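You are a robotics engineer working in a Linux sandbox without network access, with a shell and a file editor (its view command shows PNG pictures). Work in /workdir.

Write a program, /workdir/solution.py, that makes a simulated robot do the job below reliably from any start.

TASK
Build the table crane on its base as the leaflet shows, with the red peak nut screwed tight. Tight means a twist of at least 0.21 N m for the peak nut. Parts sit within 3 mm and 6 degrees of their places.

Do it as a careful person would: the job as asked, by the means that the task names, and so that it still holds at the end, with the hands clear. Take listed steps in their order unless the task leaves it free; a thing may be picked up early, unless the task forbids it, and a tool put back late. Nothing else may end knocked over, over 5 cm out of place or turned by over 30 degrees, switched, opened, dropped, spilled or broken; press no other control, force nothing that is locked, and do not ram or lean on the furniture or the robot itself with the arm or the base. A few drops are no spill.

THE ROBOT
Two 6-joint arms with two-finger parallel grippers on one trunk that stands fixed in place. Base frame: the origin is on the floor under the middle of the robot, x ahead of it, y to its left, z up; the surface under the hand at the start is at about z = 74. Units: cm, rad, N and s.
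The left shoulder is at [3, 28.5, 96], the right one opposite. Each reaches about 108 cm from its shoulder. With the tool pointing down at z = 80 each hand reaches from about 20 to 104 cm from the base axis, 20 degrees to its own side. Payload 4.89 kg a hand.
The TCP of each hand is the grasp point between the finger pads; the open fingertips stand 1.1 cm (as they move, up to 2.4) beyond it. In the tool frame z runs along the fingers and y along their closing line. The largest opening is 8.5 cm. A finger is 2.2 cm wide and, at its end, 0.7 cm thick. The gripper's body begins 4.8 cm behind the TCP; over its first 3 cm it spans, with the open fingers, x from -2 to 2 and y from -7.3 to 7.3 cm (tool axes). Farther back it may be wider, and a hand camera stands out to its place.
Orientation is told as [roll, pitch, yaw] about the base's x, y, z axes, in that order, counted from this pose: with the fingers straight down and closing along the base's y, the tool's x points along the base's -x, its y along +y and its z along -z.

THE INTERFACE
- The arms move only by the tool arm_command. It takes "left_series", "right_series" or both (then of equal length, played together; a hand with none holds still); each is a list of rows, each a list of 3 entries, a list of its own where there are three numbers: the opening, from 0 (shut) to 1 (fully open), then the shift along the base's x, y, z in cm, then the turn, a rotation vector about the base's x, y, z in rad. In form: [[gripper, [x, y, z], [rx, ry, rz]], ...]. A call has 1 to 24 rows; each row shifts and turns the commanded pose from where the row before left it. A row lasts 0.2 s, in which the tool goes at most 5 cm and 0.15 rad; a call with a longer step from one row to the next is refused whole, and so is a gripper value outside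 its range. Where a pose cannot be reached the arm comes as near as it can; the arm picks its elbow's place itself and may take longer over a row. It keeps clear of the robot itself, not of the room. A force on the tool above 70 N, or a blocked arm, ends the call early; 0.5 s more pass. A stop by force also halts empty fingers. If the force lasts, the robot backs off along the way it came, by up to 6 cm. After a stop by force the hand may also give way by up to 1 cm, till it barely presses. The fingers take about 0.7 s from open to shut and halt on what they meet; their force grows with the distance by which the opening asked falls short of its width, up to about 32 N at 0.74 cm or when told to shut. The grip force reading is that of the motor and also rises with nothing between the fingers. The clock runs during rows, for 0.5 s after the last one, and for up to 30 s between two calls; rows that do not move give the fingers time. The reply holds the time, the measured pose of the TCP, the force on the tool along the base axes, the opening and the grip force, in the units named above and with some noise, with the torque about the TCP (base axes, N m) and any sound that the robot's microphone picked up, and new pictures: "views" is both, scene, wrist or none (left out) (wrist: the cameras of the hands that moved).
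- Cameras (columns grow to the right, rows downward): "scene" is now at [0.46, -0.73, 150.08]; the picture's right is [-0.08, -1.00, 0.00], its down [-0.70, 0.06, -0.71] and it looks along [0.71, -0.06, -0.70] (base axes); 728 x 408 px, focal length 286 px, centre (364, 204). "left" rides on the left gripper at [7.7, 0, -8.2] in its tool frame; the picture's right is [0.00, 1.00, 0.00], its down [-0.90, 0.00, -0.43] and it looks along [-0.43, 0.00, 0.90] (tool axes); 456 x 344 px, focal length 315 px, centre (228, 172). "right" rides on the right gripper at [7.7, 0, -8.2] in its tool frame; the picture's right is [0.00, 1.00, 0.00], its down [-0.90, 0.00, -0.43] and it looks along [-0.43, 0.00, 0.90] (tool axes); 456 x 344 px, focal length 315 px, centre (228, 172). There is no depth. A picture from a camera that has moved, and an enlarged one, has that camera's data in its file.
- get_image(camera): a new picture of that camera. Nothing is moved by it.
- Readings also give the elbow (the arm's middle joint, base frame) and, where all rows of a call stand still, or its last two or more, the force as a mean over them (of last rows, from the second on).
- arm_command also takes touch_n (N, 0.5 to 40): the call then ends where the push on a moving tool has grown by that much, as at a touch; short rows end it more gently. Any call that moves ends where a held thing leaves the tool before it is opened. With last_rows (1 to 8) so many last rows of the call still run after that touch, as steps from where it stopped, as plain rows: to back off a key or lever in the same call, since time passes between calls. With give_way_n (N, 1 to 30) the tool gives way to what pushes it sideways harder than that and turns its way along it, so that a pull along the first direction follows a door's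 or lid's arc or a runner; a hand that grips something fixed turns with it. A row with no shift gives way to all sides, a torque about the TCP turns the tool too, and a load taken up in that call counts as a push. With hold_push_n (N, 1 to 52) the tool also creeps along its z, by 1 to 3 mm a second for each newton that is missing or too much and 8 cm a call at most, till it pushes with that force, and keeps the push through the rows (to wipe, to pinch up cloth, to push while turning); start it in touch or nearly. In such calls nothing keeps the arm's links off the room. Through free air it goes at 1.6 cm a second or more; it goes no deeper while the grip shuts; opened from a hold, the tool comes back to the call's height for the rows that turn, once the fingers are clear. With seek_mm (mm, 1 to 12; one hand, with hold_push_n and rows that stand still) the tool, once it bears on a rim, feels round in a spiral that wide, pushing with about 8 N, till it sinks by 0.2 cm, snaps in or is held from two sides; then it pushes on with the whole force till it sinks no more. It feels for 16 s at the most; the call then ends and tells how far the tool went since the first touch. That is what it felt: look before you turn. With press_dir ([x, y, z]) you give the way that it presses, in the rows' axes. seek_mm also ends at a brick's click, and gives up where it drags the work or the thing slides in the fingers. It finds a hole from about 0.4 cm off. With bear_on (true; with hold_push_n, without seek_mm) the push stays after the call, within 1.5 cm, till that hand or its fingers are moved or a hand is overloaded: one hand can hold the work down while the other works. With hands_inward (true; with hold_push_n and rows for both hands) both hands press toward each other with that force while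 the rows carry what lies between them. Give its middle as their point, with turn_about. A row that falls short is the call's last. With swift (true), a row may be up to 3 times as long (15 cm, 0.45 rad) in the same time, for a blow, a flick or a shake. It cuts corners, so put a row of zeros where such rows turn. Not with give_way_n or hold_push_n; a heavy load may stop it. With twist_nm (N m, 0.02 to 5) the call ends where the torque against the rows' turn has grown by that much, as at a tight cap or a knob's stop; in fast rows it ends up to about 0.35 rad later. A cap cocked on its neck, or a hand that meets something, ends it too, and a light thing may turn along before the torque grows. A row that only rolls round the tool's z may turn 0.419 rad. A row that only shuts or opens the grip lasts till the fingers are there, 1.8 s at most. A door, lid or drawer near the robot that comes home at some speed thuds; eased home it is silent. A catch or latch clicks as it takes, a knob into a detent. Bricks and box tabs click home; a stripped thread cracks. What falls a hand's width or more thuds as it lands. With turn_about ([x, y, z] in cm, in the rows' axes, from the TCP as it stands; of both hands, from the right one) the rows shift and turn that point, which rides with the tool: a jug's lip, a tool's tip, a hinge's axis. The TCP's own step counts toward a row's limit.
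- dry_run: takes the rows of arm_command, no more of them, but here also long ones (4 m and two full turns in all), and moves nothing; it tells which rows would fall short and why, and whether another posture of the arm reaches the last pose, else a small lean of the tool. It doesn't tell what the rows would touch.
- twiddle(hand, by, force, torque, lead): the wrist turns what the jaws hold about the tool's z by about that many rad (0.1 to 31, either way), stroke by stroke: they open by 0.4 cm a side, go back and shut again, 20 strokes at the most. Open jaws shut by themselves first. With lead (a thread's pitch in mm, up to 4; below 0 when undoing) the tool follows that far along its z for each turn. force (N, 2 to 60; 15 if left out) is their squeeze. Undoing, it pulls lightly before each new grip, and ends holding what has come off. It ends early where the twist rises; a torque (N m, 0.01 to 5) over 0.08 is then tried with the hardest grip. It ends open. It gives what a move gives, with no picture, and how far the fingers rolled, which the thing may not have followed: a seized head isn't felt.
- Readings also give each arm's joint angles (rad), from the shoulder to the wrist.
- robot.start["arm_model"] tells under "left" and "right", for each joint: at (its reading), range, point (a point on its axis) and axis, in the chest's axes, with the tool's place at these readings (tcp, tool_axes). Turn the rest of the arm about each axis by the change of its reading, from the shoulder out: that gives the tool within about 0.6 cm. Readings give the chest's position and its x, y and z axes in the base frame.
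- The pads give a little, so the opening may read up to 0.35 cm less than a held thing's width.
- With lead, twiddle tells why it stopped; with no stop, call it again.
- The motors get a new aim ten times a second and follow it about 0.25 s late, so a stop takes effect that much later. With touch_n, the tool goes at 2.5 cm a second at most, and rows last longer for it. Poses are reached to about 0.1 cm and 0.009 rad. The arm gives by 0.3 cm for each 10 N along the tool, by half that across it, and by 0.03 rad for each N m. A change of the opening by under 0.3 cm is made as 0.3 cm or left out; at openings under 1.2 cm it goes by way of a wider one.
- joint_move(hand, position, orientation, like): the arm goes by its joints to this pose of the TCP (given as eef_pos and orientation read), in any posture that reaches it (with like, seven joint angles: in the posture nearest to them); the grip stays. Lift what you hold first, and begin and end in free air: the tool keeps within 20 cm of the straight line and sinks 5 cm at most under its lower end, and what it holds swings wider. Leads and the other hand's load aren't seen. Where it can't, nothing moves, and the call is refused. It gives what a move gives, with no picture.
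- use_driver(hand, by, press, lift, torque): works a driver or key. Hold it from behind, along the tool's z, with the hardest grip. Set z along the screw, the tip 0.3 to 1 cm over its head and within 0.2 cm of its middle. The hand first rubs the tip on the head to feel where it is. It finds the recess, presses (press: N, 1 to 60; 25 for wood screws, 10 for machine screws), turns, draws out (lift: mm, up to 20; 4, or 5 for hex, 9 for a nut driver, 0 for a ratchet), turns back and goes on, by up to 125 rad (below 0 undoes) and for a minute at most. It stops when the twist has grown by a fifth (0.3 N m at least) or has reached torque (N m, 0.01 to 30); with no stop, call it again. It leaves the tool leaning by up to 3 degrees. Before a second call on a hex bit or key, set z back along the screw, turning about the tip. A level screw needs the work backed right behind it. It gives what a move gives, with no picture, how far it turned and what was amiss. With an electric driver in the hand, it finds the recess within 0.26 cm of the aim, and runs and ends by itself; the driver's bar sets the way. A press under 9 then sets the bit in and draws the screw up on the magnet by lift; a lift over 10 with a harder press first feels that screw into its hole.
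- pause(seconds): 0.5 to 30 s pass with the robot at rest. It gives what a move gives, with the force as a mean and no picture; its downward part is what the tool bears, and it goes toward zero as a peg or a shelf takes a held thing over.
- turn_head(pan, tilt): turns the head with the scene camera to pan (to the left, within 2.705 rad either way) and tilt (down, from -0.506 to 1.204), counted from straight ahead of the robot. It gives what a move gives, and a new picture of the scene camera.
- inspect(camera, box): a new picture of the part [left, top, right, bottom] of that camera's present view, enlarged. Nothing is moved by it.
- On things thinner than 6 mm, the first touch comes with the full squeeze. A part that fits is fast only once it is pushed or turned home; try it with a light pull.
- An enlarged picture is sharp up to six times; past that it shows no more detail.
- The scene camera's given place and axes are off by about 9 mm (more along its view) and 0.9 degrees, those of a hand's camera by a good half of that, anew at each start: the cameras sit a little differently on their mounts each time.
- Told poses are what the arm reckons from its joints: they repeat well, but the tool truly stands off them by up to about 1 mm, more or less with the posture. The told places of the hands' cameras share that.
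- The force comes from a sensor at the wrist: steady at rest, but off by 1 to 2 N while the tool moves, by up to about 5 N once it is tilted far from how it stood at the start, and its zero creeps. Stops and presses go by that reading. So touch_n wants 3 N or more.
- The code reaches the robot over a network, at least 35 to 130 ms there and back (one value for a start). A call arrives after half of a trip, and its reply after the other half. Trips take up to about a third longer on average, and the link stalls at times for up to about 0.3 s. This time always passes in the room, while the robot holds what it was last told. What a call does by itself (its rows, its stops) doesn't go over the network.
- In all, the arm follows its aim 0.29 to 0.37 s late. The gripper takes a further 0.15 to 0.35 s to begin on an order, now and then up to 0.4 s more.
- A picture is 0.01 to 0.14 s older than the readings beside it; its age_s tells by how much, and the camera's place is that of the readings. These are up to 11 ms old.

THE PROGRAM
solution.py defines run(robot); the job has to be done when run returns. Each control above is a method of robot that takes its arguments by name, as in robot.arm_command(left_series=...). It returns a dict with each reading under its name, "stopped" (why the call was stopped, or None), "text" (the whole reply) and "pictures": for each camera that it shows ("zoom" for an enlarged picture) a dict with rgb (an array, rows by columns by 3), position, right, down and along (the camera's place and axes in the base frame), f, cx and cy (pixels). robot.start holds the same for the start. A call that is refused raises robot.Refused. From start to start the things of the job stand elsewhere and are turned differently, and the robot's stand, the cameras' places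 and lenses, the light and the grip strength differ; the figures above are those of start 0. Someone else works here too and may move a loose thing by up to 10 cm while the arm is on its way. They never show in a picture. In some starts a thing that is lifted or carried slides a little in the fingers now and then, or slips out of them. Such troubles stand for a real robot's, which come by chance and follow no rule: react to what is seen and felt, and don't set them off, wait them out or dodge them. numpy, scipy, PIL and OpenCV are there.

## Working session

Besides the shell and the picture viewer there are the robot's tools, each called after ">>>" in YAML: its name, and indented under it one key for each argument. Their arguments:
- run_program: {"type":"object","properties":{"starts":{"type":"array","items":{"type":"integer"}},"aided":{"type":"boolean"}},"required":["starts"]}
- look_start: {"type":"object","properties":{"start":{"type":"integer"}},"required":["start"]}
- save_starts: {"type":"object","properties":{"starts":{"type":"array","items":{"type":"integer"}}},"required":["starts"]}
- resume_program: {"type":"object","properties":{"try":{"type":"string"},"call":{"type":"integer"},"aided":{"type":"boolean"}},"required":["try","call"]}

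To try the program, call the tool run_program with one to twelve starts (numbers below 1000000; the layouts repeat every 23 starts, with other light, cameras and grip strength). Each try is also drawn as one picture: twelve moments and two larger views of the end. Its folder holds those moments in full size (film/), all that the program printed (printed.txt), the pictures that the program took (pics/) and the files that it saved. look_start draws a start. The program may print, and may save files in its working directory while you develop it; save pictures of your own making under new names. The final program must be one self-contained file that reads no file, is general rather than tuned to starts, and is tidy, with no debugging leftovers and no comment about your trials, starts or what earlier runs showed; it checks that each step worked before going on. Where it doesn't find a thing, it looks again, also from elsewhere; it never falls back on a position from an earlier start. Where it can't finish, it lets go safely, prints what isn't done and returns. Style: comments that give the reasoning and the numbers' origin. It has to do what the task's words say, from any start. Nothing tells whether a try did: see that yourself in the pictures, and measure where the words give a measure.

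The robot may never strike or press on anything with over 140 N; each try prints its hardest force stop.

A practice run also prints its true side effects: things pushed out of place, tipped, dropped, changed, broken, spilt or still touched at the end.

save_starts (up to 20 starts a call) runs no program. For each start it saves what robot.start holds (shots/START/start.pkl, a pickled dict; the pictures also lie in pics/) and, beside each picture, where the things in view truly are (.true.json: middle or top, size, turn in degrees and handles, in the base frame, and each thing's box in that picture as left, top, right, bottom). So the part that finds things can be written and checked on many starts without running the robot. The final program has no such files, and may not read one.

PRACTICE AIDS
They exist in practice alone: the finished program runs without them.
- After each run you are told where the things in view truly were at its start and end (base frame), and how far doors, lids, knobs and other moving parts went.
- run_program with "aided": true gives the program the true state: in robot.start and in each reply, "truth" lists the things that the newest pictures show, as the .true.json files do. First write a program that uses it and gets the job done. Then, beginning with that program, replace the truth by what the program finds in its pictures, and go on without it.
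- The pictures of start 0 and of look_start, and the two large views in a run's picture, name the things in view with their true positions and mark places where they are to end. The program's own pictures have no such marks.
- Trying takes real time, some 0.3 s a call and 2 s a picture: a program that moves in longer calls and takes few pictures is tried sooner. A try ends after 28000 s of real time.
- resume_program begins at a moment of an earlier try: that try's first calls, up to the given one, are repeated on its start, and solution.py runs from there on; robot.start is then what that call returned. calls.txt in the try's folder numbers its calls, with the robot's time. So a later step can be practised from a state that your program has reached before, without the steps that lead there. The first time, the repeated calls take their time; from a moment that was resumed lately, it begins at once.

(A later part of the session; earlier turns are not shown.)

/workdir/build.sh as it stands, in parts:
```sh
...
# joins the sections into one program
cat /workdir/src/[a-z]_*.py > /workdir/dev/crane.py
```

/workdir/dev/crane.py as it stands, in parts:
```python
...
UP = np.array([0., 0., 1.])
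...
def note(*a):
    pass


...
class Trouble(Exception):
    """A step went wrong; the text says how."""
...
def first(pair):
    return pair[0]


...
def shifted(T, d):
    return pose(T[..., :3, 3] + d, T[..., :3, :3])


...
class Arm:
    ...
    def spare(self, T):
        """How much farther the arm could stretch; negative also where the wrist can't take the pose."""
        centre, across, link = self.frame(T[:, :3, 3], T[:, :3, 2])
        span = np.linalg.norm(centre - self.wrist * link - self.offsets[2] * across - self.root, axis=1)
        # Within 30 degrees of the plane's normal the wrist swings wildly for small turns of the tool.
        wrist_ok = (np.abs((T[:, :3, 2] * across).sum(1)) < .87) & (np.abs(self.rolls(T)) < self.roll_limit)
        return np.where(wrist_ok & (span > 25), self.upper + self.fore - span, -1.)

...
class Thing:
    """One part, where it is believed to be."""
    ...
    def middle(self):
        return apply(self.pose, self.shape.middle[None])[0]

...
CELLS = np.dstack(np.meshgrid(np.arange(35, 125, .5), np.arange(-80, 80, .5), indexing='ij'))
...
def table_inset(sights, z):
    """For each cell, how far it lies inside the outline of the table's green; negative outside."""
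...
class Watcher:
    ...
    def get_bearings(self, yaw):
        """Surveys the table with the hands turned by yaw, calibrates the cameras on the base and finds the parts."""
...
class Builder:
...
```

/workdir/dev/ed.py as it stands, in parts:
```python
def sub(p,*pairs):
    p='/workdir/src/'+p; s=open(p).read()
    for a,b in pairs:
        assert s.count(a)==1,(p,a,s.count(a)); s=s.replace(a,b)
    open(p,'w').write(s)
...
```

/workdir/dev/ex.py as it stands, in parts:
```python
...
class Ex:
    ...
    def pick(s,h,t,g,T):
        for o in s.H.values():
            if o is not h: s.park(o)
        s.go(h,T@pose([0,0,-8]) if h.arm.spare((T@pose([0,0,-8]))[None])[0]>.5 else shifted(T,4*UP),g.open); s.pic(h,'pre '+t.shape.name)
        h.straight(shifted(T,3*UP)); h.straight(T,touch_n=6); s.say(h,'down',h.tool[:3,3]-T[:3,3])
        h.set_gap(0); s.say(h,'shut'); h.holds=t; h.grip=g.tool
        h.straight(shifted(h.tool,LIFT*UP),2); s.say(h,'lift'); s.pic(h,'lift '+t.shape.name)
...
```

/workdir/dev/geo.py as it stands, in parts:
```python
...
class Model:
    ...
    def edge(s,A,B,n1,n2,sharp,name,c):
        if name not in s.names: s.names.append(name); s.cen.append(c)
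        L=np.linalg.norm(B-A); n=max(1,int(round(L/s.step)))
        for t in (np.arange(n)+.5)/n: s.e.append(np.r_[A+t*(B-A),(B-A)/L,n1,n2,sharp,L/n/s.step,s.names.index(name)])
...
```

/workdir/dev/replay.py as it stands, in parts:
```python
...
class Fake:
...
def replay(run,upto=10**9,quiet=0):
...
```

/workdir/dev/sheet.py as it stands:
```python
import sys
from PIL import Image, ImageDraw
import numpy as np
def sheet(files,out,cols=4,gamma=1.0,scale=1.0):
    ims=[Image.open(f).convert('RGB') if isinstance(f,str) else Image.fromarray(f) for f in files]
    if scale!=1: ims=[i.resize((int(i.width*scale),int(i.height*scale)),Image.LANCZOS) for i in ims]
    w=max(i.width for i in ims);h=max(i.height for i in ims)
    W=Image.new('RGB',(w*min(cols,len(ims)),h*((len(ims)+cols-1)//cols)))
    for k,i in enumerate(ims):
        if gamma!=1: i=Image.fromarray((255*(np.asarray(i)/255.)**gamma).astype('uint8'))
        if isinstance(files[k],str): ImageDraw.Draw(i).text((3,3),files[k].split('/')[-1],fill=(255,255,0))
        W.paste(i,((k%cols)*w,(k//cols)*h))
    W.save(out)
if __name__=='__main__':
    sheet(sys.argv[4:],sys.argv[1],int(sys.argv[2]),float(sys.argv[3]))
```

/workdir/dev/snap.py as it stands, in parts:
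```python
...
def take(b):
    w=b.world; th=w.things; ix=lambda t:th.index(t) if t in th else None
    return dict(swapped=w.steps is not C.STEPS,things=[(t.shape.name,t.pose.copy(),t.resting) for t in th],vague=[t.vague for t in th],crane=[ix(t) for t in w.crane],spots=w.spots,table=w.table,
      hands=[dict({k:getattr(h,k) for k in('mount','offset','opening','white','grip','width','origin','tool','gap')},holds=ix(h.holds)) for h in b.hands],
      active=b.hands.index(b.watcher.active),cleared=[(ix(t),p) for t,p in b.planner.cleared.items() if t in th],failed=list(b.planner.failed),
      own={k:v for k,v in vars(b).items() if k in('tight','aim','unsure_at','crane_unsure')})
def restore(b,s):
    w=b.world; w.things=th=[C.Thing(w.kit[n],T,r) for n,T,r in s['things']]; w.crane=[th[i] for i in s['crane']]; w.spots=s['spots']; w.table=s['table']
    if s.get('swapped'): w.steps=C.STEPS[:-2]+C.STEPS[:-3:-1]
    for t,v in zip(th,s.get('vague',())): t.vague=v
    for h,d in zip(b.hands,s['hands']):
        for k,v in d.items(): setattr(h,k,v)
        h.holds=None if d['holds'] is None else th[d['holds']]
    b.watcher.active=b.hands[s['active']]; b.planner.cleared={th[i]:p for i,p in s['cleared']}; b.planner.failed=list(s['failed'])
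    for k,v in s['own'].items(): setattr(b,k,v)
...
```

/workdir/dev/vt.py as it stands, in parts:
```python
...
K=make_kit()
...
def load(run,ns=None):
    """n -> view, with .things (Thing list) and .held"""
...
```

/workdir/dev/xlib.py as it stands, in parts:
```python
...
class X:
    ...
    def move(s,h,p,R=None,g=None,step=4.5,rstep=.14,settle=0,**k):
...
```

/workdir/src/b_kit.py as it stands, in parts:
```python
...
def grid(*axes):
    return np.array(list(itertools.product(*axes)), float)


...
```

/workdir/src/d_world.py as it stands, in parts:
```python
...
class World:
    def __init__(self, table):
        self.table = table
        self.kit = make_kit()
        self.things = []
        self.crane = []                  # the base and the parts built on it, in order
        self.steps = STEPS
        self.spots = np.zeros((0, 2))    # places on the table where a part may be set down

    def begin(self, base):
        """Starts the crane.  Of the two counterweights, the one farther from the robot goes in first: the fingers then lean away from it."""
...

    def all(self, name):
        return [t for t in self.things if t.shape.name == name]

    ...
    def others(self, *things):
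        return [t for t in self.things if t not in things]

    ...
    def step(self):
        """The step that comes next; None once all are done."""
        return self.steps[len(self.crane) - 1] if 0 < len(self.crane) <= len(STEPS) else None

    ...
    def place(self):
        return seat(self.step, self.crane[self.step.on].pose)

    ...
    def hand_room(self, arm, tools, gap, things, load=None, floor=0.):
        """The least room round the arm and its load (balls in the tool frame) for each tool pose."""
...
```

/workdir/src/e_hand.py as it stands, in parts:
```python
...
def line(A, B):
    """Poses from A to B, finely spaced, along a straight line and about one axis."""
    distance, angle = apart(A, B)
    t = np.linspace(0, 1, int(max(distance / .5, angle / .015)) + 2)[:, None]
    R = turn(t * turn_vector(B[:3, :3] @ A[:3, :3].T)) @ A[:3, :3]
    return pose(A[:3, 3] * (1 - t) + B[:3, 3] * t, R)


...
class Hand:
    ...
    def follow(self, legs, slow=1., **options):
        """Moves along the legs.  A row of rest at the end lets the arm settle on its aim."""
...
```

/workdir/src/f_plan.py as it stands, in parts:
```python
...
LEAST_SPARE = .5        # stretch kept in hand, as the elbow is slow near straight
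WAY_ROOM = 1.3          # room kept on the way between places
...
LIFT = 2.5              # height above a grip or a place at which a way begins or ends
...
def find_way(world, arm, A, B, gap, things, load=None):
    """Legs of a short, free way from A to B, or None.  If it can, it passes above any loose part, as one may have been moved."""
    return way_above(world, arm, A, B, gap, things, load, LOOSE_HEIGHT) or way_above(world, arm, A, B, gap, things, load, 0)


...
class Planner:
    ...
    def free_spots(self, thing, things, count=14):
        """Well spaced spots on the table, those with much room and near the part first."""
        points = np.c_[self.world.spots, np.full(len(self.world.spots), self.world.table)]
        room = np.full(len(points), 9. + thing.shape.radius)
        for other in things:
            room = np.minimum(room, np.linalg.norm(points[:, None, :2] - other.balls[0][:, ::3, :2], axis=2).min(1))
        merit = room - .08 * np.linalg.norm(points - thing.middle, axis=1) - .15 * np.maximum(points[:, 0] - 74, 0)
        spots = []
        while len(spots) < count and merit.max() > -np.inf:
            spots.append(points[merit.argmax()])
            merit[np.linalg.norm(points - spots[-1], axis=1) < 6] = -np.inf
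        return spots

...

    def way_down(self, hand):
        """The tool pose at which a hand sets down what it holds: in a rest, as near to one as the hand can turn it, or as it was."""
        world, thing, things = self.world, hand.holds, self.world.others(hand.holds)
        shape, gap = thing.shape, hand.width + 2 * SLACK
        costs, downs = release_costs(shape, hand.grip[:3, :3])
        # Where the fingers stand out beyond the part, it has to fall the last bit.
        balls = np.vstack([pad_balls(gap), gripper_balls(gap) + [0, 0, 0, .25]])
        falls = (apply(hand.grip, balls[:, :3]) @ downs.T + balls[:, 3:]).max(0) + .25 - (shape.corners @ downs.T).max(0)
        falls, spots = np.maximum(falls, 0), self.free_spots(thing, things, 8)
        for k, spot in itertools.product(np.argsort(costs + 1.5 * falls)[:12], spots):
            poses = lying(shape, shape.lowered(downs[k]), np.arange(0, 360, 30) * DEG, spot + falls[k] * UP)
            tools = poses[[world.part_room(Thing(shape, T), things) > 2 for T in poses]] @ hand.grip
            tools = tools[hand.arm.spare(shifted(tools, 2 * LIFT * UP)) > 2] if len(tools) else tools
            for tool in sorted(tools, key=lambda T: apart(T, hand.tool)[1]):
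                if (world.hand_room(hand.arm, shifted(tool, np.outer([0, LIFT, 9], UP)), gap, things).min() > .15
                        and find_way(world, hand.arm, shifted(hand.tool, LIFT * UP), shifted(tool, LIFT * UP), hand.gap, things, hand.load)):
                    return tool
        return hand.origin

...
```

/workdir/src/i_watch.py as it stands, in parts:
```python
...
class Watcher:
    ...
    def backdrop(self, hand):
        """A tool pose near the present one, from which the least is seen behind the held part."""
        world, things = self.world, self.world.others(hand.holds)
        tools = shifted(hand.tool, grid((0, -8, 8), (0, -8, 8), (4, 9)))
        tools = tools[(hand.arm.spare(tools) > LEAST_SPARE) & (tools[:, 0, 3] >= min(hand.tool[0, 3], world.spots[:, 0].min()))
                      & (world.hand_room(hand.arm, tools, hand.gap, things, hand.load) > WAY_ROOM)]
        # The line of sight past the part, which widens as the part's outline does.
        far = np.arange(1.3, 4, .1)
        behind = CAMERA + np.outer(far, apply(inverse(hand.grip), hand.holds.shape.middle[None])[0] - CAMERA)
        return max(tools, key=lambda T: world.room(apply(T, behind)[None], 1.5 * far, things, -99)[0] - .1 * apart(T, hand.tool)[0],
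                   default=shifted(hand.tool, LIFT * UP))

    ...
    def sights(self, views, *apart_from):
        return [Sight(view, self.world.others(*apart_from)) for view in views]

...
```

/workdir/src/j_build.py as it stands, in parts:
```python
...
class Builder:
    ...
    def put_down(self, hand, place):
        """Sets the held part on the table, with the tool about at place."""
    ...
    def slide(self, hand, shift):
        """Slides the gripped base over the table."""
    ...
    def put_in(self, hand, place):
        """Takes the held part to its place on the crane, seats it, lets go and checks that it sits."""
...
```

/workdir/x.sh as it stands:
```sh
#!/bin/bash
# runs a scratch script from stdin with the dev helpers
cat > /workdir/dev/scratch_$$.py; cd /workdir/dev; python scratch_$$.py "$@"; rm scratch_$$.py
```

```bash
cd /workdir && ./x.sh <<'E'
from vt import *
import snap,glob
for run in sorted(glob.glob('/workdir/runs/02[0267]_*')):
    S=snap.load(run.split('/')[-1]); s=S[sorted(S)[0]]
    sp=s['spots']; print(run[-11:],sp.min(0),sp.max(0),'least x of parts',min(Thing(K[n],T).middle[0] for n,T,r in s['things']).round(1))
E
sed -n 305,322p src/i_watch.py
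```

```text
020_start12 [ 67. -44.] [89. 44.] least x of parts 63.2
020_start14 [ 71. -44.] [89. 44.] least x of parts 66.2
020_start15 [ 67. -44.] [89. 44.] least x of parts 62.3
020_start16 [ 67. -44.] [89. 44.] least x of parts 66.5
/020_start7 [ 67. -44.] [89. 44.] least x of parts 63.6
/020_start9 [ 67. -44.] [89. 44.] least x of parts 63.0
022_start17 [ 67. -44.] [89. 40.] least x of parts 64.2
022_start23 [ 67. -44.] [89. 44.] least x of parts 63.0
022_start26 [ 67. -44.] [89. 44.] least x of parts 64.8
022_start27 [ 67. -44.] [89. 44.] least x of parts 61.9
022_start33 [ 71. -44.] [89. 44.] least x of parts 68.8
022_start41 [ 67. -44.] [89. 40.] least x of parts 62.9
022_start42 [ 67. -44.] [89. 44.] least x of parts 60.9
026_start46 [ 67. -44.] [89. 44.] least x of parts 63.1
026_start48 [ 67. -44.] [89. 44.] least x of parts 63.8
026_start49 [ 67. -44.] [89. 44.] least x of parts 64.9
026_start50 [ 67. -44.] [89. 44.] least x of parts 61.9
026_start51 [ 67. -44.] [89. 44.] least x of parts 59.6
026_start52 [ 67. -44.] [89. 44.] least x of parts 62.7
026_start53 [ 67. -44.] [89. 44.] least x of parts 63.7
027_start54 [ 67. -44.] [89. 44.] least x of parts 63.2
027_start55 [ 67. -44.] [89. 44.] least x of parts 63.1
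027_start56 [ 71. -44.] [89. 44.] least x of parts 68.8
027_start57 [ 67. -44.] [89. 44.] least x of parts 59.6
027_start58 [ 67. -44.] [89. 44.] least x of parts 63.1
027_start59 [ 67. -44.] [89. 44.] least x of parts 60.0
027_start60 [ 71. -44.] [89. 44.] least x of parts 62.9
        world.things = world.others(*gone)
        return bool(gone)

    def missing(self):
        return [name for name in self.world.kit if name != 'stand' and len(self.world.all(name)) < COUNTS[name]]

    def open_table(self, shape, sights):
        """The cells in front of the leaflet where a part may show.  It may overhang the edge, but the floor could pass for a grey one."""
        world = self.world
        area = table_inset(sights, world.table) > (-2.5 if shape.colour in ('orange', 'red', 'yellow', 'blue') else .5)
        for leaflet in world.all('leaflet'):
            area &= np.abs(apply(inverse(leaflet.pose), at_height(CELLS, world.table)) - [20, 0, 0])[..., :2].max(2) > 20
        return area

    def locate(self, name, views, least):
        """Adds the parts of a kind that the views show, with at least that score, lying as they usually do."""
        world, shape = self.world, self.world.kit[name]
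        while len(world.all(name)) < COUNTS[name]:
```

```bash
cd /workdir && sed -n 1,14p src/e_hand.py; grep -n "def spare" -A14 src/c_body.py; grep -n "self.round" -B8 -A4 src/b_kit.py | head -50; grep -c "found stand" runs/02[0267]_*/notes.txt | cut -d: -f2 | tr '\n' ' '; grep -h "found stand" runs/02[67]_*/notes.txt | cut -c15-80; sed -n 140,158p src/i_watch.py; sed -n 78,95p src/j_build.py
```

```text
# ------------------------------------------------------------------- a hand

ROW_CM, ROW_RAD = 4.6, .138    # a little under what a row may do
EMPTY = .4                     # fingers that read less than this hold nothing


def line(A, B):
    """Poses from A to B, finely spaced, along a straight line and about one axis."""
    distance, angle = apart(A, B)
    t = np.linspace(0, 1, int(max(distance / .5, angle / .015)) + 2)[:, None]
    R = turn(t * turn_vector(B[:3, :3] @ A[:3, :3].T)) @ A[:3, :3]
    return pose(A[:3, 3] * (1 - t) + B[:3, 3] * t, R)


124:    def spare(self, T):
125-        """How much farther the arm could stretch; negative also where the wrist can't take the pose."""
126-        centre, across, link = self.frame(T[:, :3, 3], T[:, :3, 2])
127-        span = np.linalg.norm(centre - self.wrist * link - self.offsets[2] * across - self.root, axis=1)
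128-        # Within 30 degrees of the plane's normal the wrist swings wildly for small turns of the tool.
129-        wrist_ok = (np.abs((T[:, :3, 2] * across).sum(1)) < .87) & (np.abs(self.rolls(T)) < self.roll_limit)
130-        return np.where(wrist_ok & (span > 25), self.upper + self.fore - span, -1.)
131-
132-    def balls(self, T):
133-        """Centres (poses x balls x 3) and radii of balls that cover the arm from the elbow to the wrist."""
134-        centre, across, link = self.frame(T[:, :3, 3], T[:, :3, 2])
135-        second = centre - self.wrist * link
136-        first = second + (self.offsets[1] - self.offsets[2]) * across
137-        shoulder = self.root + self.offsets[1] * across
138-        span = np.linalg.norm(first - shoulder, axis=1, keepdims=True)
33-
34-class Shape:
35-    """A kind of part: edges and colours for the cameras, solids and grips for the planner."""
36-
37-    def __init__(self, name, turns, colour, step=.15):
38-        self.name, self.turns, self.colour, self.step = name, turns, colour, step
39-        # The motions that leave the part looking and fitting the same: so many turns about z.
40-        self.alike = spin(np.arange(turns) * 2 * math.pi / turns)
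41:        self.round = turns > 4
42-        self.edges, self.pieces, self.hulls, self.prisms = [], [], [], []
43-        self.balls, self.faces = [], []
44-
45-    def line(self, a, b, n1, n2, inner, weight=1.):
1 1 1 1 1 1 1 1 1 1 1 1 1 1 1 1 1 1 1 1 1 1 1 1 1 1 1  found stand 0.83 [84.59 -31.83 76.65] 0.97 True
 found stand 0.83 [84.55 -31.78 76.59] 0.57 True
 found stand 0.80 [84.51 -31.73 76.64] 1.21 True
 found stand 0.89 [84.52 -31.84 76.69] 0.32 True
 found stand 0.90 [84.46 -26.79 76.64] 0.58 True
 found stand 0.85 [84.55 -21.77 76.66] 0.55 True
 found stand 0.82 [84.55 -36.80 76.66] 0.77 True
 found stand 0.86 [84.56 -21.87 76.63] 0.61 True
 found stand 0.91 [84.55 -26.96 76.69] 0.41 True
 found stand 0.85 [89.48 -26.81 76.61] 0.73 True
 found stand 0.85 [84.68 -36.88 76.64] 0.89 True
 found stand 0.92 [84.50 -26.77 76.63] 0.40 True
 found stand 0.86 [84.55 -31.75 76.66] 0.70 True
 found stand 0.91 [89.40 -21.88 76.66] 0.14 True
        base.pose = pose((one + other)[:3, 3] / 2, one[:3, :3])
        world.table = base.pose[2, 3]
        for hand in self.hands:
            hand.offset = base.pose[:3, 3] - seen_at[hand][:3, 3]
            hand.tool = shifted(hand.tool, hand.offset)
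        for view in views:
            view.tool = shifted(view.tool, view.hand.offset)
        # Only the stripe tells the front from the back, and a single view may have had it hidden.
        sights = self.sights(views, base)
        base.pose = max((base.pose, base.pose @ spin(math.pi)), key=lambda T: judge(base.shape, T, sights)[0])
        world.begin(base)
        self.place_leaflet(views)
        for name in self.missing() + ['stand']:
            self.locate(name, views, GOOD + .1)
        # Parts are set down at least 9 cm from the table's edge.
        inner = (table_inset(self.sights(views), world.table) > 9) & (np.abs(CELLS - [70, 0]) < [21, 45]).all(2)
        world.spots = CELLS[::4, ::4][inner[::4, ::4]]

    def place_leaflet(self, views):
        elif not any(world.adopt(thing) for thing in world.loose()):
            self.carry(self.planner.next_move())
        return False

    def carry(self, move):
        note('move', move.hand.side, move.thing.shape.name, move.final, move.cost, move.grip.pitch / DEG, tilts(move.pick) / DEG, 'pinch' * (move.place is None))
        self.take(move)
        if move.thing is self.world.crane[0]:
            self.slide(move.hand, move.place[:3, 3] - move.pick[:3, 3])
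        elif move.final:
            self.put_in(move.hand, move.place)
        elif move.place is not None:
            self.put_down(move.hand, move.place)

    def take(self, move):
        """Looks at a part from close by, goes round it, grips it and checks the grip's width."""
        world, watcher, hand, thing, grip = self.world, self.watcher, move.hand, move.thing, move.grip
        name, planned, self.aim = thing.shape.name, thing.pose, move.pick
```

```bash
cd /workdir && python - <<'E'
import sys; sys.path.insert(0,'/workdir/dev')
from ed import *
sub('b_kit.py',("""        self.round = turns > 4
""","""        self.round = turns > 4
        # How far it may get from where it falls.  On its side a round part leans by 10 degrees and rolls in a circle 16 cm wide.
        self.stray = 19 if self.round else 11
"""))
sub('d_world.py',("""        self.spots = np.zeros((0, 2))    # places on the table where a part may be set down
""","""        self.spots = np.zeros((0, 2))    # places on the table where a part may be set down
        self.insets = 0 * CELLS[..., 0]  # for each cell, how far it lies inside the table's edge
"""),("""    def all(self, name):
""","""    def risk(self, shape, points):
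        \"\"\"By how much a part that fell at these points could overrun the table's edge.\"\"\"
        i, j = np.clip(2 * (points[:, :2] - CELLS[0, 0]), 0, np.subtract(self.insets.shape, 1)).round().astype(int).T
        return np.maximum(shape.stray - self.insets[i, j], 0)

    def all(self, name):
"""))
sub('i_watch.py',("""        # Parts are set down at least 9 cm from the table's edge.
        inner = (table_inset(self.sights(views), world.table) > 9) & (np.abs(CELLS - [70, 0]) < [21, 45]).all(2)
""","""        world.insets = table_inset(self.sights(views), world.table)
        # Parts are set down at least 9 cm from the table's edge.
        inner = (world.insets > 9) & (np.abs(CELLS - [70, 0]) < [21, 45]).all(2)
"""),("""        tools = tools[(hand.arm.spare(tools) > LEAST_SPARE) & (tools[:, 0, 3] >= min(hand.tool[0, 3], world.spots[:, 0].min()))
""","""        risks = world.risk(hand.holds.shape, np.vstack([hand.tool[:3, 3], tools[:, :3, 3]]))
        tools = tools[(hand.arm.spare(tools) > LEAST_SPARE) & (risks[1:] < risks[0] + 1)
"""))
sub('f_plan.py',("""        merit = room - .08 * np.linalg.norm(points - thing.middle, axis=1) - .15 * np.maximum(points[:, 0] - 74, 0)
""","""        merit = (room - .08 * np.linalg.norm(points - thing.middle, axis=1) - .15 * np.maximum(points[:, 0] - 74, 0)
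                 - .6 * self.world.risk(thing.shape, points))
"""),("""        \"\"\"Well spaced spots on the table, those with much room and near the part first.\"\"\"""",
"""        \"\"\"Well spaced spots on the table; first those with much room that are near the part, in easy reach and clear of the edge.\"\"\""""),
("""    def way_down(self, hand):
""","""    def way_in(self, hand, place):
        \"\"\"A level leg, just over the table, that takes the held part away from the edge and leaves a way on to place; or None.\"\"\"
        world, arm, thing, things = self.world, hand.arm, hand.holds, self.world.others(hand.holds)
        start, shifts = shifted(hand.tool, .6 * UP), grid(np.arange(-16, 17, 2), np.arange(-16, 17, 2), (0,))
        gains = (world.risk(thing.shape, thing.middle[None]) - world.risk(thing.shape, thing.middle + shifts)
                 - .3 * np.linalg.norm(shifts, axis=1))
        for k in np.argsort(-gains)[:(gains > 1.2).sum()]:
            leg = line(start, shifted(start, shifts[k]))
            # The room has to grow with the distance from the start, and the leg mustn't end under the jib.
            room = world.hand_room(arm, np.r_[leg, shifted(leg[-1], np.outer([7, 14, 21], UP))], hand.gap, things, hand.load, -9)
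            needed = np.minimum(WAY_ROOM, min(room[0] - .1, .6) + .035 * np.arange(len(room)))
            if ((room > needed).all() and arm.spare(leg).min() > LEAST_SPARE
                    and find_way(world, arm, shifted(leg[-1], LIFT * UP), place, hand.gap, things, hand.load)):
                return leg
        return None

    def way_down(self, hand):
"""))
sub('j_build.py',("""            self.slide(move.hand, move.place[:3, 3] - move.pick[:3, 3])
        elif move.final:
            self.put_in(move.hand, move.place)
        elif move.place is not None:
            self.put_down(move.hand, move.place)
""","""            self.slide(move.hand, move.place[:3, 3] - move.pick[:3, 3])
        elif move.final:
            self.draw_in(move.hand, shifted(move.place, (self.world.step.depth + 1) * UP))
            self.put_in(move.hand, move.place)
        elif move.place is not None:
            self.draw_in(move.hand, shifted(move.place, LIFT * UP))
            self.put_down(move.hand, move.place)

    def draw_in(self, hand, place):
        \"\"\"A part isn't lifted high at the table's edge, where a fall would lose it; it is first taken farther in.\"\"\"
        leg = self.planner.way_in(hand, place) if hand.holds.resting and hand.holds.bottom < self.world.table + .5 else None
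        note('draw in', self.world.risk(hand.holds.shape, hand.holds.middle[None]), leg is not None and leg[-1, :3, 3] - leg[0, :3, 3])
        if leg is not None and hand.follow([line(hand.tool, leg[0]), leg], 2):
            raise Trouble('the %s hand was held up on its way in from the edge' % hand.side)
"""))
E
sed -i "s/spots=w.spots,table=w.table,/spots=w.spots,insets=w.insets,table=w.table,/; s/w.spots=s\['spots'\]; /w.spots=s['spots']; w.insets=s.get('insets',C.CELLS[...,0]-(s['spots'][:,0].min()-10)); /" dev/snap.py; ./build.sh; grep -n "spots" dev/t8.py dev/mock.py; grep -n "def read" -A22 src/e_hand.py
```

```text
dev/t8.py:6:    P=Planner(w,H); w.spots=grid(np.arange(62,92,2.),np.arange(-44,45,2.)); o=[]; t0=time.time(); n=0; worst=0
55:    def read(self, reply):
56-        R = Rotation.from_euler('xyz', reply[self.side + '_orientation']).as_matrix()
57-        self.tool = pose(reply[self.side + '_eef_pos'] + self.offset, R @ FINGERS_DOWN)
58-        self.gap = reply[self.side + '_finger_gap']
59-        if self.holds:
60-            self.holds.pose = self.tool @ inverse(self.grip)
61-        return reply
62-
63-    def rows(self, rows, **options):
64-        """Runs rows of (shift, turn); tells why they were stopped, if they were."""
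65-        series = [[self.opening, [float(x) for x in shift], [float(x) for x in angle]] for shift, angle in rows]
66-        reply = self.read(self.robot.arm_command(**{self.side + '_series': series}, **options))
67-        reply['stopped'] and note('stop', reply['stopped'][16:], reply[self.side + '_wrist_force'])
68-        if self.holds and (self.gap < EMPTY or 'left the tool' in (reply['stopped'] or '')):
69-            thing, self.holds = self.holds, None
70-            raise Dropped(thing)
71-        return reply['stopped']
72-
73-    def follow(self, legs, slow=1., **options):
74-        """Moves along the legs.  A row of rest at the end lets the arm settle on its aim."""
75-        poses = np.concatenate([row_poses(leg, slow) for leg in legs] + [legs[-1][-1:]])
76-        before = np.concatenate([legs[0][:1], poses[:-1]])
77-        rows = list(zip(poses[:, :3, 3] - before[:, :3, 3],
```

```bash
cd /workdir && cat dev/t8.py; cat > dev/t13.py <<'E'
"""Development only: the insets as measured, and the way in for the moves of recorded runs."""
from vt import *
import snap,glob,replay
run=sys.argv[1]; r=replay.Fake(run,60); b=Builder(r)
try: b.watcher.get_bearings(0.)
except replay.End as e: print(e)
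I=b.world.insets; im=cv2.applyColorMap(np.clip(I*8,0,255).astype('uint8'),cv2.COLORMAP_JET); im[np.abs(I-11)<.3]=255; im[np.abs(I-19)<.3]=0; im[I<=0]=60
for t in b.world.things:
    p=2*(t.middle[:2]-CELLS[0,0]); cv2.circle(im,(int(p[1]),int(p[0])),3,(255,0,255),-1)
cv2.imwrite('/workdir/pics/o.png',cv2.resize(im[::-1,::-1],None,fx=3,fy=3))
E
python dev/t13.py 027_start60 && echo ok
```

```text
"""offline run of the planner"""
from vt import *
class FR: start=pickle.load(open('/workdir/shots/0/start.pkl','rb'))
H=[Hand(FR,h) for h in('left','right')]
def sim(w,tag,verbose=False):
    P=Planner(w,H); w.spots=grid(np.arange(62,92,2.),np.arange(-44,45,2.)); o=[]; t0=time.time(); n=0; worst=0
    while len(w.crane)<16 and n<40:
        n+=1; t1=time.time()
        try: m=P.next_move()
        except Trouble as e: o.append('FAIL '+str(e)); break
        worst=max(worst,time.time()-t1); t=m.thing; nm=t.shape.name; arm=m.hand.arm
        rise=STEPS[len(w.crane)-1].depth+1 if m.final else LIFT
        if find_way(w,arm,m.hand.rest,shifted(m.pick,LIFT*UP),m.grip.open,w.things) is None: o.append('NOWAY-to-'+nm)
        if nm!='base' and not True: o.append('NOWAY-carry-'+nm)
        old=t.middle; t.pose=m.place@inverse(m.grip.tool)
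        if find_way(w,arm,shifted(m.place,LIFT*UP),m.hand.rest,m.grip.open,w.things) is None: o.append('NOWAY-from-'+nm)
        roll=abs(np.arcsin(m.pick[2,1]))/DEG
        d='%s%s'%(m.hand.side[0].upper(),nm[:4])+('(%.1f p%.0f t%.0f%s)'%(m.cost,m.grip.pitch/DEG,tilts(m.pick)/DEG,' r%.0f'%roll if roll>2 else '') if m.cost>1.2 or verbose else '')
        if m.final: w.crane.append(t); o.append(d)
        else: o.append('*'+d+'%s>%s'%(old[:2].round().astype(int),t.middle[:2].round().astype(int)))
    print(tag,'n=%d %.0fs max %.0f:'%(n,time.time()-t0,worst),*o,flush=True)
if __name__=='__main__':
    for i in map(int,sys.argv[1:]): sim(truth.world(K,i),i)
ok
```

View /workdir/pics/o.png

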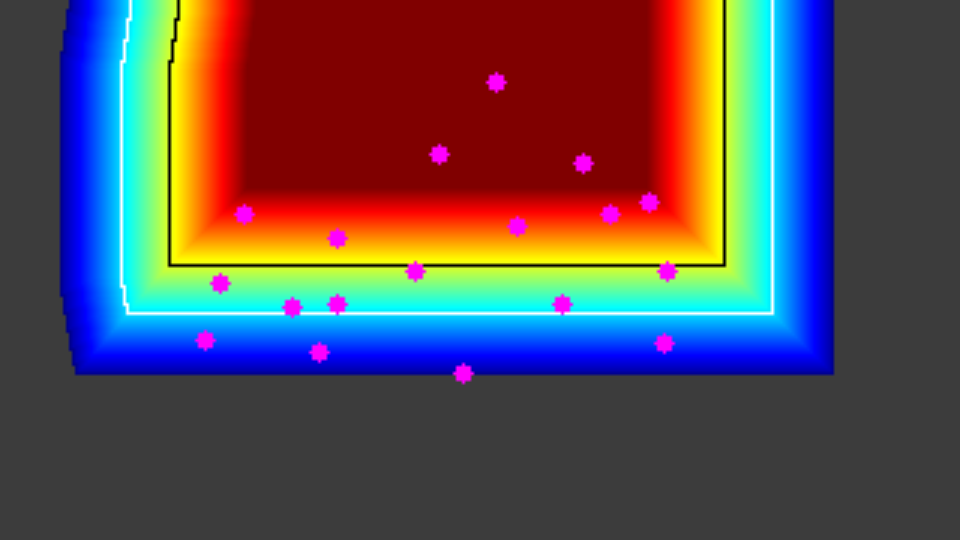

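```bash
cd /workdir && ls src dev keep && wc -l src/*.py && cat dev/t8.py && cat dev/mocks.sh
```

```text
dev:
__pycache__
cal1.pkl
col0.py
crane.py
crane014.py
digest.py
drops.py
ed.py
err.py
ex.py
final_err.py
fit0.py
fit1.pkl
fit19.pkl
fit2.pkl
fixed.pkl
g13.py
geo.py
harness.py
hb.py
hb2.py
hb3.py
hb4.py
leaf_probe.py
mock.py
mocks.sh
models0.py
mounts.pkl
nutyaw.py
rb.py
rec.py
replay.py
sag1.py
sheet.py
show.py
smoke.py
snap.py
strip.py
stub.py
t1.py
t10.py
t11.py
t12.py
t13.py
t2.py
t3.py
t4.py
t5.py
t6.py
t7.py
t8.py
t9.py
truth.py
tt.py
twist.py
vt.py
xlib.py

keep:
solution_023.py
src_023
src_026

src:
a_head.py
b_kit.py
c_body.py
d_world.py
e_hand.py
f_plan.py
g_view.py
h_search.py
i_watch.py
j_build.py
   125 src/a_head.py
   224 src/b_kit.py
   148 src/c_body.py
   192 src/d_world.py
    97 src/e_hand.py
   498 src/f_plan.py
   235 src/g_view.py
   311 src/h_search.py
   434 src/i_watch.py
   434 src/j_build.py
  2698 total
"""offline run of the planner"""
from vt import *
class FR: start=pickle.load(open('/workdir/shots/0/start.pkl','rb'))
H=[Hand(FR,h) for h in('left','right')]
def sim(w,tag,verbose=False):
    P=Planner(w,H); w.spots=grid(np.arange(62,92,2.),np.arange(-44,45,2.)); o=[]; t0=time.time(); n=0; worst=0
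    while len(w.crane)<16 and n<40:
        n+=1; t1=time.time()
        try: m=P.next_move()
        except Trouble as e: o.append('FAIL '+str(e)); break
        worst=max(worst,time.time()-t1); t=m.thing; nm=t.shape.name; arm=m.hand.arm
        rise=STEPS[len(w.crane)-1].depth+1 if m.final else LIFT
        if find_way(w,arm,m.hand.rest,shifted(m.pick,LIFT*UP),m.grip.open,w.things) is None: o.append('NOWAY-to-'+nm)
        if nm!='base' and not True: o.append('NOWAY-carry-'+nm)
        old=t.middle; t.pose=m.place@inverse(m.grip.tool)
        if find_way(w,arm,shifted(m.place,LIFT*UP),m.hand.rest,m.grip.open,w.things) is None: o.append('NOWAY-from-'+nm)
        roll=abs(np.arcsin(m.pick[2,1]))/DEG
        d='%s%s'%(m.hand.side[0].upper(),nm[:4])+('(%.1f p%.0f t%.0f%s)'%(m.cost,m.grip.pitch/DEG,tilts(m.pick)/DEG,' r%.0f'%roll if roll>2 else '') if m.cost>1.2 or verbose else '')
        if m.final: w.crane.append(t); o.append(d)
        else: o.append('*'+d+'%s>%s'%(old[:2].round().astype(int),t.middle[:2].round().astype(int)))
    print(tag,'n=%d %.0fs max %.0f:'%(n,time.time()-t0,worst),*o,flush=True)
if __name__=='__main__':
    for i in map(int,sys.argv[1:]): sim(truth.world(K,i),i)
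#!/bin/bash
# mocks.sh DROP MOVE lay:seed ...
d=$1; m=$2; shift 2
printf '%s\n' "$@" | xargs -P 2 -I{} bash -c 'a={}; timeout 900 python /workdir/dev/mock.py ${a%:*} ${a#*:} '$d' '$m' > /tmp/mock_${a/:/_}.txt 2>&1'
for a in "$@"; do echo "== $a"; cat /tmp/mock_${a/:/_}.txt | cut -c1-150; done
```

```bash
cd /workdir && diff -ru keep/src_026 src | head -400
```

```text
diff -ru keep/src_026/b_kit.py src/b_kit.py
--- keep/src_026/b_kit.py	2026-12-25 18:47:48.611968004 +0000
+++ src/b_kit.py	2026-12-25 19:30:49.735988077 +0000
@@ -39,6 +39,8 @@
         # The motions that leave the part looking and fitting the same: so many turns about z.
         self.alike = spin(np.arange(turns) * 2 * math.pi / turns)
         self.round = turns > 4
+        # How far it may get from where it falls.  On its side a round part leans by 10 degrees and rolls in a circle 16 cm wide.
+        self.stray = 19 if self.round else 11
         self.edges, self.pieces, self.hulls, self.prisms = [], [], [], []
         self.balls, self.faces = [], []
 
diff -ru keep/src_026/d_world.py src/d_world.py
--- keep/src_026/d_world.py	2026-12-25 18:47:48.612023364 +0000
+++ src/d_world.py	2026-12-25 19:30:49.736397577 +0000
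@@ -71,12 +71,18 @@
         self.crane = []                  # the base and the parts built on it, in order
         self.steps = STEPS
         self.spots = np.zeros((0, 2))    # places on the table where a part may be set down
+        self.insets = 0 * CELLS[..., 0]  # for each cell, how far it lies inside the table's edge
 
     def begin(self, base):
         """Starts the crane.  Of the two counterweights, the one farther from the robot goes in first: the fingers then lean away from it."""
         self.crane = [base]
         self.steps = STEPS if base.pose[0, 0] > 0 else STEPS[:-2] + STEPS[:-3:-1]
 
+    def risk(self, shape, points):
+        """By how much a part that fell at these points could overrun the table's edge."""
+        i, j = np.clip(2 * (points[:, :2] - CELLS[0, 0]), 0, np.subtract(self.insets.shape, 1)).round().astype(int).T
+        return np.maximum(shape.stray - self.insets[i, j], 0)
+
     def all(self, name):
         return [t for t in self.things if t.shape.name == name]
 
diff -ru keep/src_026/f_plan.py src/f_plan.py
--- keep/src_026/f_plan.py	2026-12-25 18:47:48.612051724 +0000
+++ src/f_plan.py	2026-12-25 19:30:49.737026157 +0000
@@ -310,12 +310,13 @@
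         return sorted(moves, key=lambda move: move.cost)
 
     def free_spots(self, thing, things, count=14):
-        """Well spaced spots on the table, those with much room and near the part first."""
+        """Well spaced spots on the table; first those with much room that are near the part, in easy reach and clear of the edge."""
         points = np.c_[self.world.spots, np.full(len(self.world.spots), self.world.table)]
         room = np.full(len(points), 9. + thing.shape.radius)
         for other in things:
             room = np.minimum(room, np.linalg.norm(points[:, None, :2] - other.balls[0][:, ::3, :2], axis=2).min(1))
-        merit = room - .08 * np.linalg.norm(points - thing.middle, axis=1) - .15 * np.maximum(points[:, 0] - 74, 0)
+        merit = (room - .08 * np.linalg.norm(points - thing.middle, axis=1) - .15 * np.maximum(points[:, 0] - 74, 0)
+                 - .6 * self.world.risk(thing.shape, points))
         spots = []
         while len(spots) < count and merit.max() > -np.inf:
             spots.append(points[merit.argmax()])
@@ -373,6 +374,22 @@
                     return move
         return None
 
+    def way_in(self, hand, place):
+        """A level leg, just over the table, that takes the held part away from the edge and leaves a way on to place; or None."""
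+        world, arm, thing, things = self.world, hand.arm, hand.holds, self.world.others(hand.holds)
+        start, shifts = shifted(hand.tool, .6 * UP), grid(np.arange(-16, 17, 2), np.arange(-16, 17, 2), (0,))
+        gains = (world.risk(thing.shape, thing.middle[None]) - world.risk(thing.shape, thing.middle + shifts)
+                 - .3 * np.linalg.norm(shifts, axis=1))
+        for k in np.argsort(-gains)[:(gains > 1.2).sum()]:
+            leg = line(start, shifted(start, shifts[k]))
+            # The room has to grow with the distance from the start, and the leg mustn't end under the jib.
+            room = world.hand_room(arm, np.r_[leg, shifted(leg[-1], np.outer([7, 14, 21], UP))], hand.gap, things, hand.load, -9)
+            needed = np.minimum(WAY_ROOM, min(room[0] - .1, .6) + .035 * np.arange(len(room)))
+            if ((room > needed).all() and arm.spare(leg).min() > LEAST_SPARE
+                    and find_way(world, arm, shifted(leg[-1], LIFT * UP), place, hand.gap, things, hand.load)):
+                return leg
+        return None
+
     def way_down(self, hand):
         """The tool pose at which a hand sets down what it holds: in a rest, as near to one as the hand can turn it, or as it was."""
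         world, thing, things = self.world, hand.holds, self.world.others(hand.holds)
diff -ru keep/src_026/g_view.py src/g_view.py
--- keep/src_026/g_view.py	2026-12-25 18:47:48.612074164 +0000
+++ src/g_view.py	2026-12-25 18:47:48.627165143 +0000
@@ -26,16 +26,18 @@
     # The table's tint is 0.36; grey sides pick up a third of that from it.
     grey = ramp(tint, .23, .15) * ramp(np.abs(r - b), .6, .35)
     window = ramp(b - r, .3, .5) * ramp(light, .4, .3) * ramp(b - g, .3, .15)
+    stone, black = grey * ramp(light, .12, .25) * ramp(light, 1.45, 1.25), ramp(light, .45, .3) * ramp(np.abs(r - b), 1, .7)
     return {'table': ramp(tint, .17, .25) * ramp(np.abs(r - b + .17), .35, .25),
             'orange': ramp(r - b, .4, .9) * ramp(r - g, .25, .45) * ramp(r - g, 1.15, .9),
             'red': ramp(r - g, .5, .9) * ramp(g - b, .55, .3),
             'yellow': ramp(g - b, .45, .9) * ramp(r - g, .5, .35),
             'blue': ramp(b - g, .15, .35) * ramp(b - r, .4, .8),
-            'stone': grey * ramp(light, .12, .25) * ramp(light, 1.45, 1.25),
+            'stone': stone,
+            'held stone': np.maximum(stone, black),    # between the fingers it may lie in deep shade
             'white': np.maximum(grey * (.8 * ramp(light, .25, .45) + .2 * ramp(light, 1.05, 1.2)), .8 * window),
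             'paper': grey * ramp(light, .9, 1.1),
             'dark': grey * ramp(light, .1, .2) * ramp(light, .95, .75),
-            'black': ramp(light, .45, .3) * ramp(np.abs(r - b), 1, .7)}
+            'black': black}
 
 
 def entry(planes, origin, rays):
diff -ru keep/src_026/h_search.py src/h_search.py
--- keep/src_026/h_search.py	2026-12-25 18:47:48.612091314 +0000
+++ src/h_search.py	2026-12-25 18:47:48.627585533 +0000
@@ -44,7 +44,7 @@
         yield colour, inside, near & ~inside & (label != 1)
 
 
-def judge(shape, T, sights, expected=False):
+def judge(shape, T, sights, expected=False, held=False):
     """How well the views bear out a part at T (0 to 1), and how many whole views of it that rests on.
 
     Its edges have to show, and its colour has to stand out from what is round it.  A part that is expected there,
@@ -66,7 +66,8 @@
         for colour, *areas in stencils(shape, [o - low for o in outlines], high - low, band):
             likeness, shown = sight.evidence(colour, pixels, depth - .5)
             if expected:
-                likeness, shown = sample(view.colours[colour], pixels) * areas[0], sample(sight.front, pixels) > depth - .5
+                likeness = sample(view.colours['held stone' if held and colour == 'stone' else colour], pixels) * areas[0]
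+                shown = sample(sight.front, pixels) > depth - .5
             sums[colour] = sums.get(colour, 0) + np.array([[likeness[a & shown].sum(), (a & shown).sum()] for a in areas])
     contrasts = [np.subtract(*(s[:, 0] / (s[:, 1] + 1))) for s in sums.values() if s[0, 1] > 15]
     if not contrasts:
@@ -114,7 +115,7 @@
     for start in [T] + slid_poses(shape, T, sights[0]):
         P = fit(shape, start, sights, IN_HAND, (.25, .15, .08), axes)
         found.append((.07 + .03 * apart(P, T)[0] + .15 * apart(P, T)[1], P))
-    scores = [judge(shape, P, sights, True)[0] for _, P in found]
+    scores = [judge(shape, P, sights, True, True)[0] for _, P in found]
     k = np.argmax([score - handicap - .3 * max(moved(P)[2] - .1, 0) for score, (handicap, P) in zip(scores, found)])
     return scores[k], found[k][1]
 
diff -ru keep/src_026/i_watch.py src/i_watch.py
--- keep/src_026/i_watch.py	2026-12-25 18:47:48.612121154 +0000
+++ src/i_watch.py	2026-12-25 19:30:49.736803007 +0000
@@ -72,7 +72,8 @@
         """A tool pose near the present one, from which the least is seen behind the held part."""
         world, things = self.world, self.world.others(hand.holds)
         tools = shifted(hand.tool, grid((0, -8, 8), (0, -8, 8), (4, 9)))
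-        tools = tools[(hand.arm.spare(tools) > LEAST_SPARE) & (tools[:, 0, 3] >= min(hand.tool[0, 3], world.spots[:, 0].min()))
+        risks = world.risk(hand.holds.shape, np.vstack([hand.tool[:3, 3], tools[:, :3, 3]]))
+        tools = tools[(hand.arm.spare(tools) > LEAST_SPARE) & (risks[1:] < risks[0] + 1)
                       & (world.hand_room(hand.arm, tools, hand.gap, things, hand.load) > WAY_ROOM)]
         # The line of sight past the part, which widens as the part's outline does.
         far = np.arange(1.3, 4, .1)
@@ -151,8 +152,9 @@
         self.place_leaflet(views)
         for name in self.missing() + ['stand']:
             self.locate(name, views, GOOD + .1)
+        world.insets = table_inset(self.sights(views), world.table)
         # Parts are set down at least 9 cm from the table's edge.
-        inner = (table_inset(self.sights(views), world.table) > 9) & (np.abs(CELLS - [70, 0]) < [21, 45]).all(2)
+        inner = (world.insets > 9) & (np.abs(CELLS - [70, 0]) < [21, 45]).all(2)
         world.spots = CELLS[::4, ::4][inner[::4, ::4]]
 
     def place_leaflet(self, views):
diff -ru keep/src_026/j_build.py src/j_build.py
--- keep/src_026/j_build.py	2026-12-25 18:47:48.612139444 +0000
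+++ src/j_build.py	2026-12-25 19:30:49.738158187 +0000
@@ -85,10 +85,19 @@
         if move.thing is self.world.crane[0]:
             self.slide(move.hand, move.place[:3, 3] - move.pick[:3, 3])
         elif move.final:
+            self.draw_in(move.hand, shifted(move.place, (self.world.step.depth + 1) * UP))
             self.put_in(move.hand, move.place)
         elif move.place is not None:
+            self.draw_in(move.hand, shifted(move.place, LIFT * UP))
             self.put_down(move.hand, move.place)
 
+    def draw_in(self, hand, place):
+        """A part isn't lifted high at the table's edge, where a fall would lose it; it is first taken farther in."""
+        leg = self.planner.way_in(hand, place) if hand.holds.resting and hand.holds.bottom < self.world.table + .5 else None
+        note('draw in', self.world.risk(hand.holds.shape, hand.holds.middle[None]), leg is not None and leg[-1, :3, 3] - leg[0, :3, 3])
+        if leg is not None and hand.follow([line(hand.tool, leg[0]), leg], 2):
+            raise Trouble('the %s hand was held up on its way in from the edge' % hand.side)
+
     def take(self, move):
         """Looks at a part from close by, goes round it, grips it and checks the grip's width."""
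         world, watcher, hand, thing, grip = self.world, self.watcher, move.hand, move.thing, move.grip
@@ -384,13 +393,14 @@
             self.watcher.audit()
             twist = heading(inverse(base.pose) @ jib.pose)
             note('twist', twist / DEG, (inverse(base.pose) @ jib.pose)[:3, 3], turn_vector((inverse(base.pose) @ jib.pose)[:3, :3]) / DEG)
-            # 0.6 degrees are 2 mm at the jib's tip.
-            if abs(twist) < .6 * DEG or last:
+            # 0.4 degrees are 1.2 mm at the jib's tip.
+            if abs(twist) < .4 * DEG or last:
                 return
             hand = self.reach_nut()
             hand.set_gap(0)
-            # The twist limit is far under what would undo the nut.
-            hand.straight(turned_about(hand.tool, jib.pose[:3, 3], turn(-twist * UP)), 8, twist_nm=.1)
+            # The pads take up 0.2 degrees.  The twist limit is far under what would undo the nut.
+            back = turn(-(twist + math.copysign(.2 * DEG, twist)) * UP)
+            hand.straight(turned_about(hand.tool, jib.pose[:3, 3], back), 8, twist_nm=.1)
             self.let_go(hand)
             hand.straight(shifted(hand.tool, LIFT * UP))
             deck = world.crane[JIB - 1]
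```

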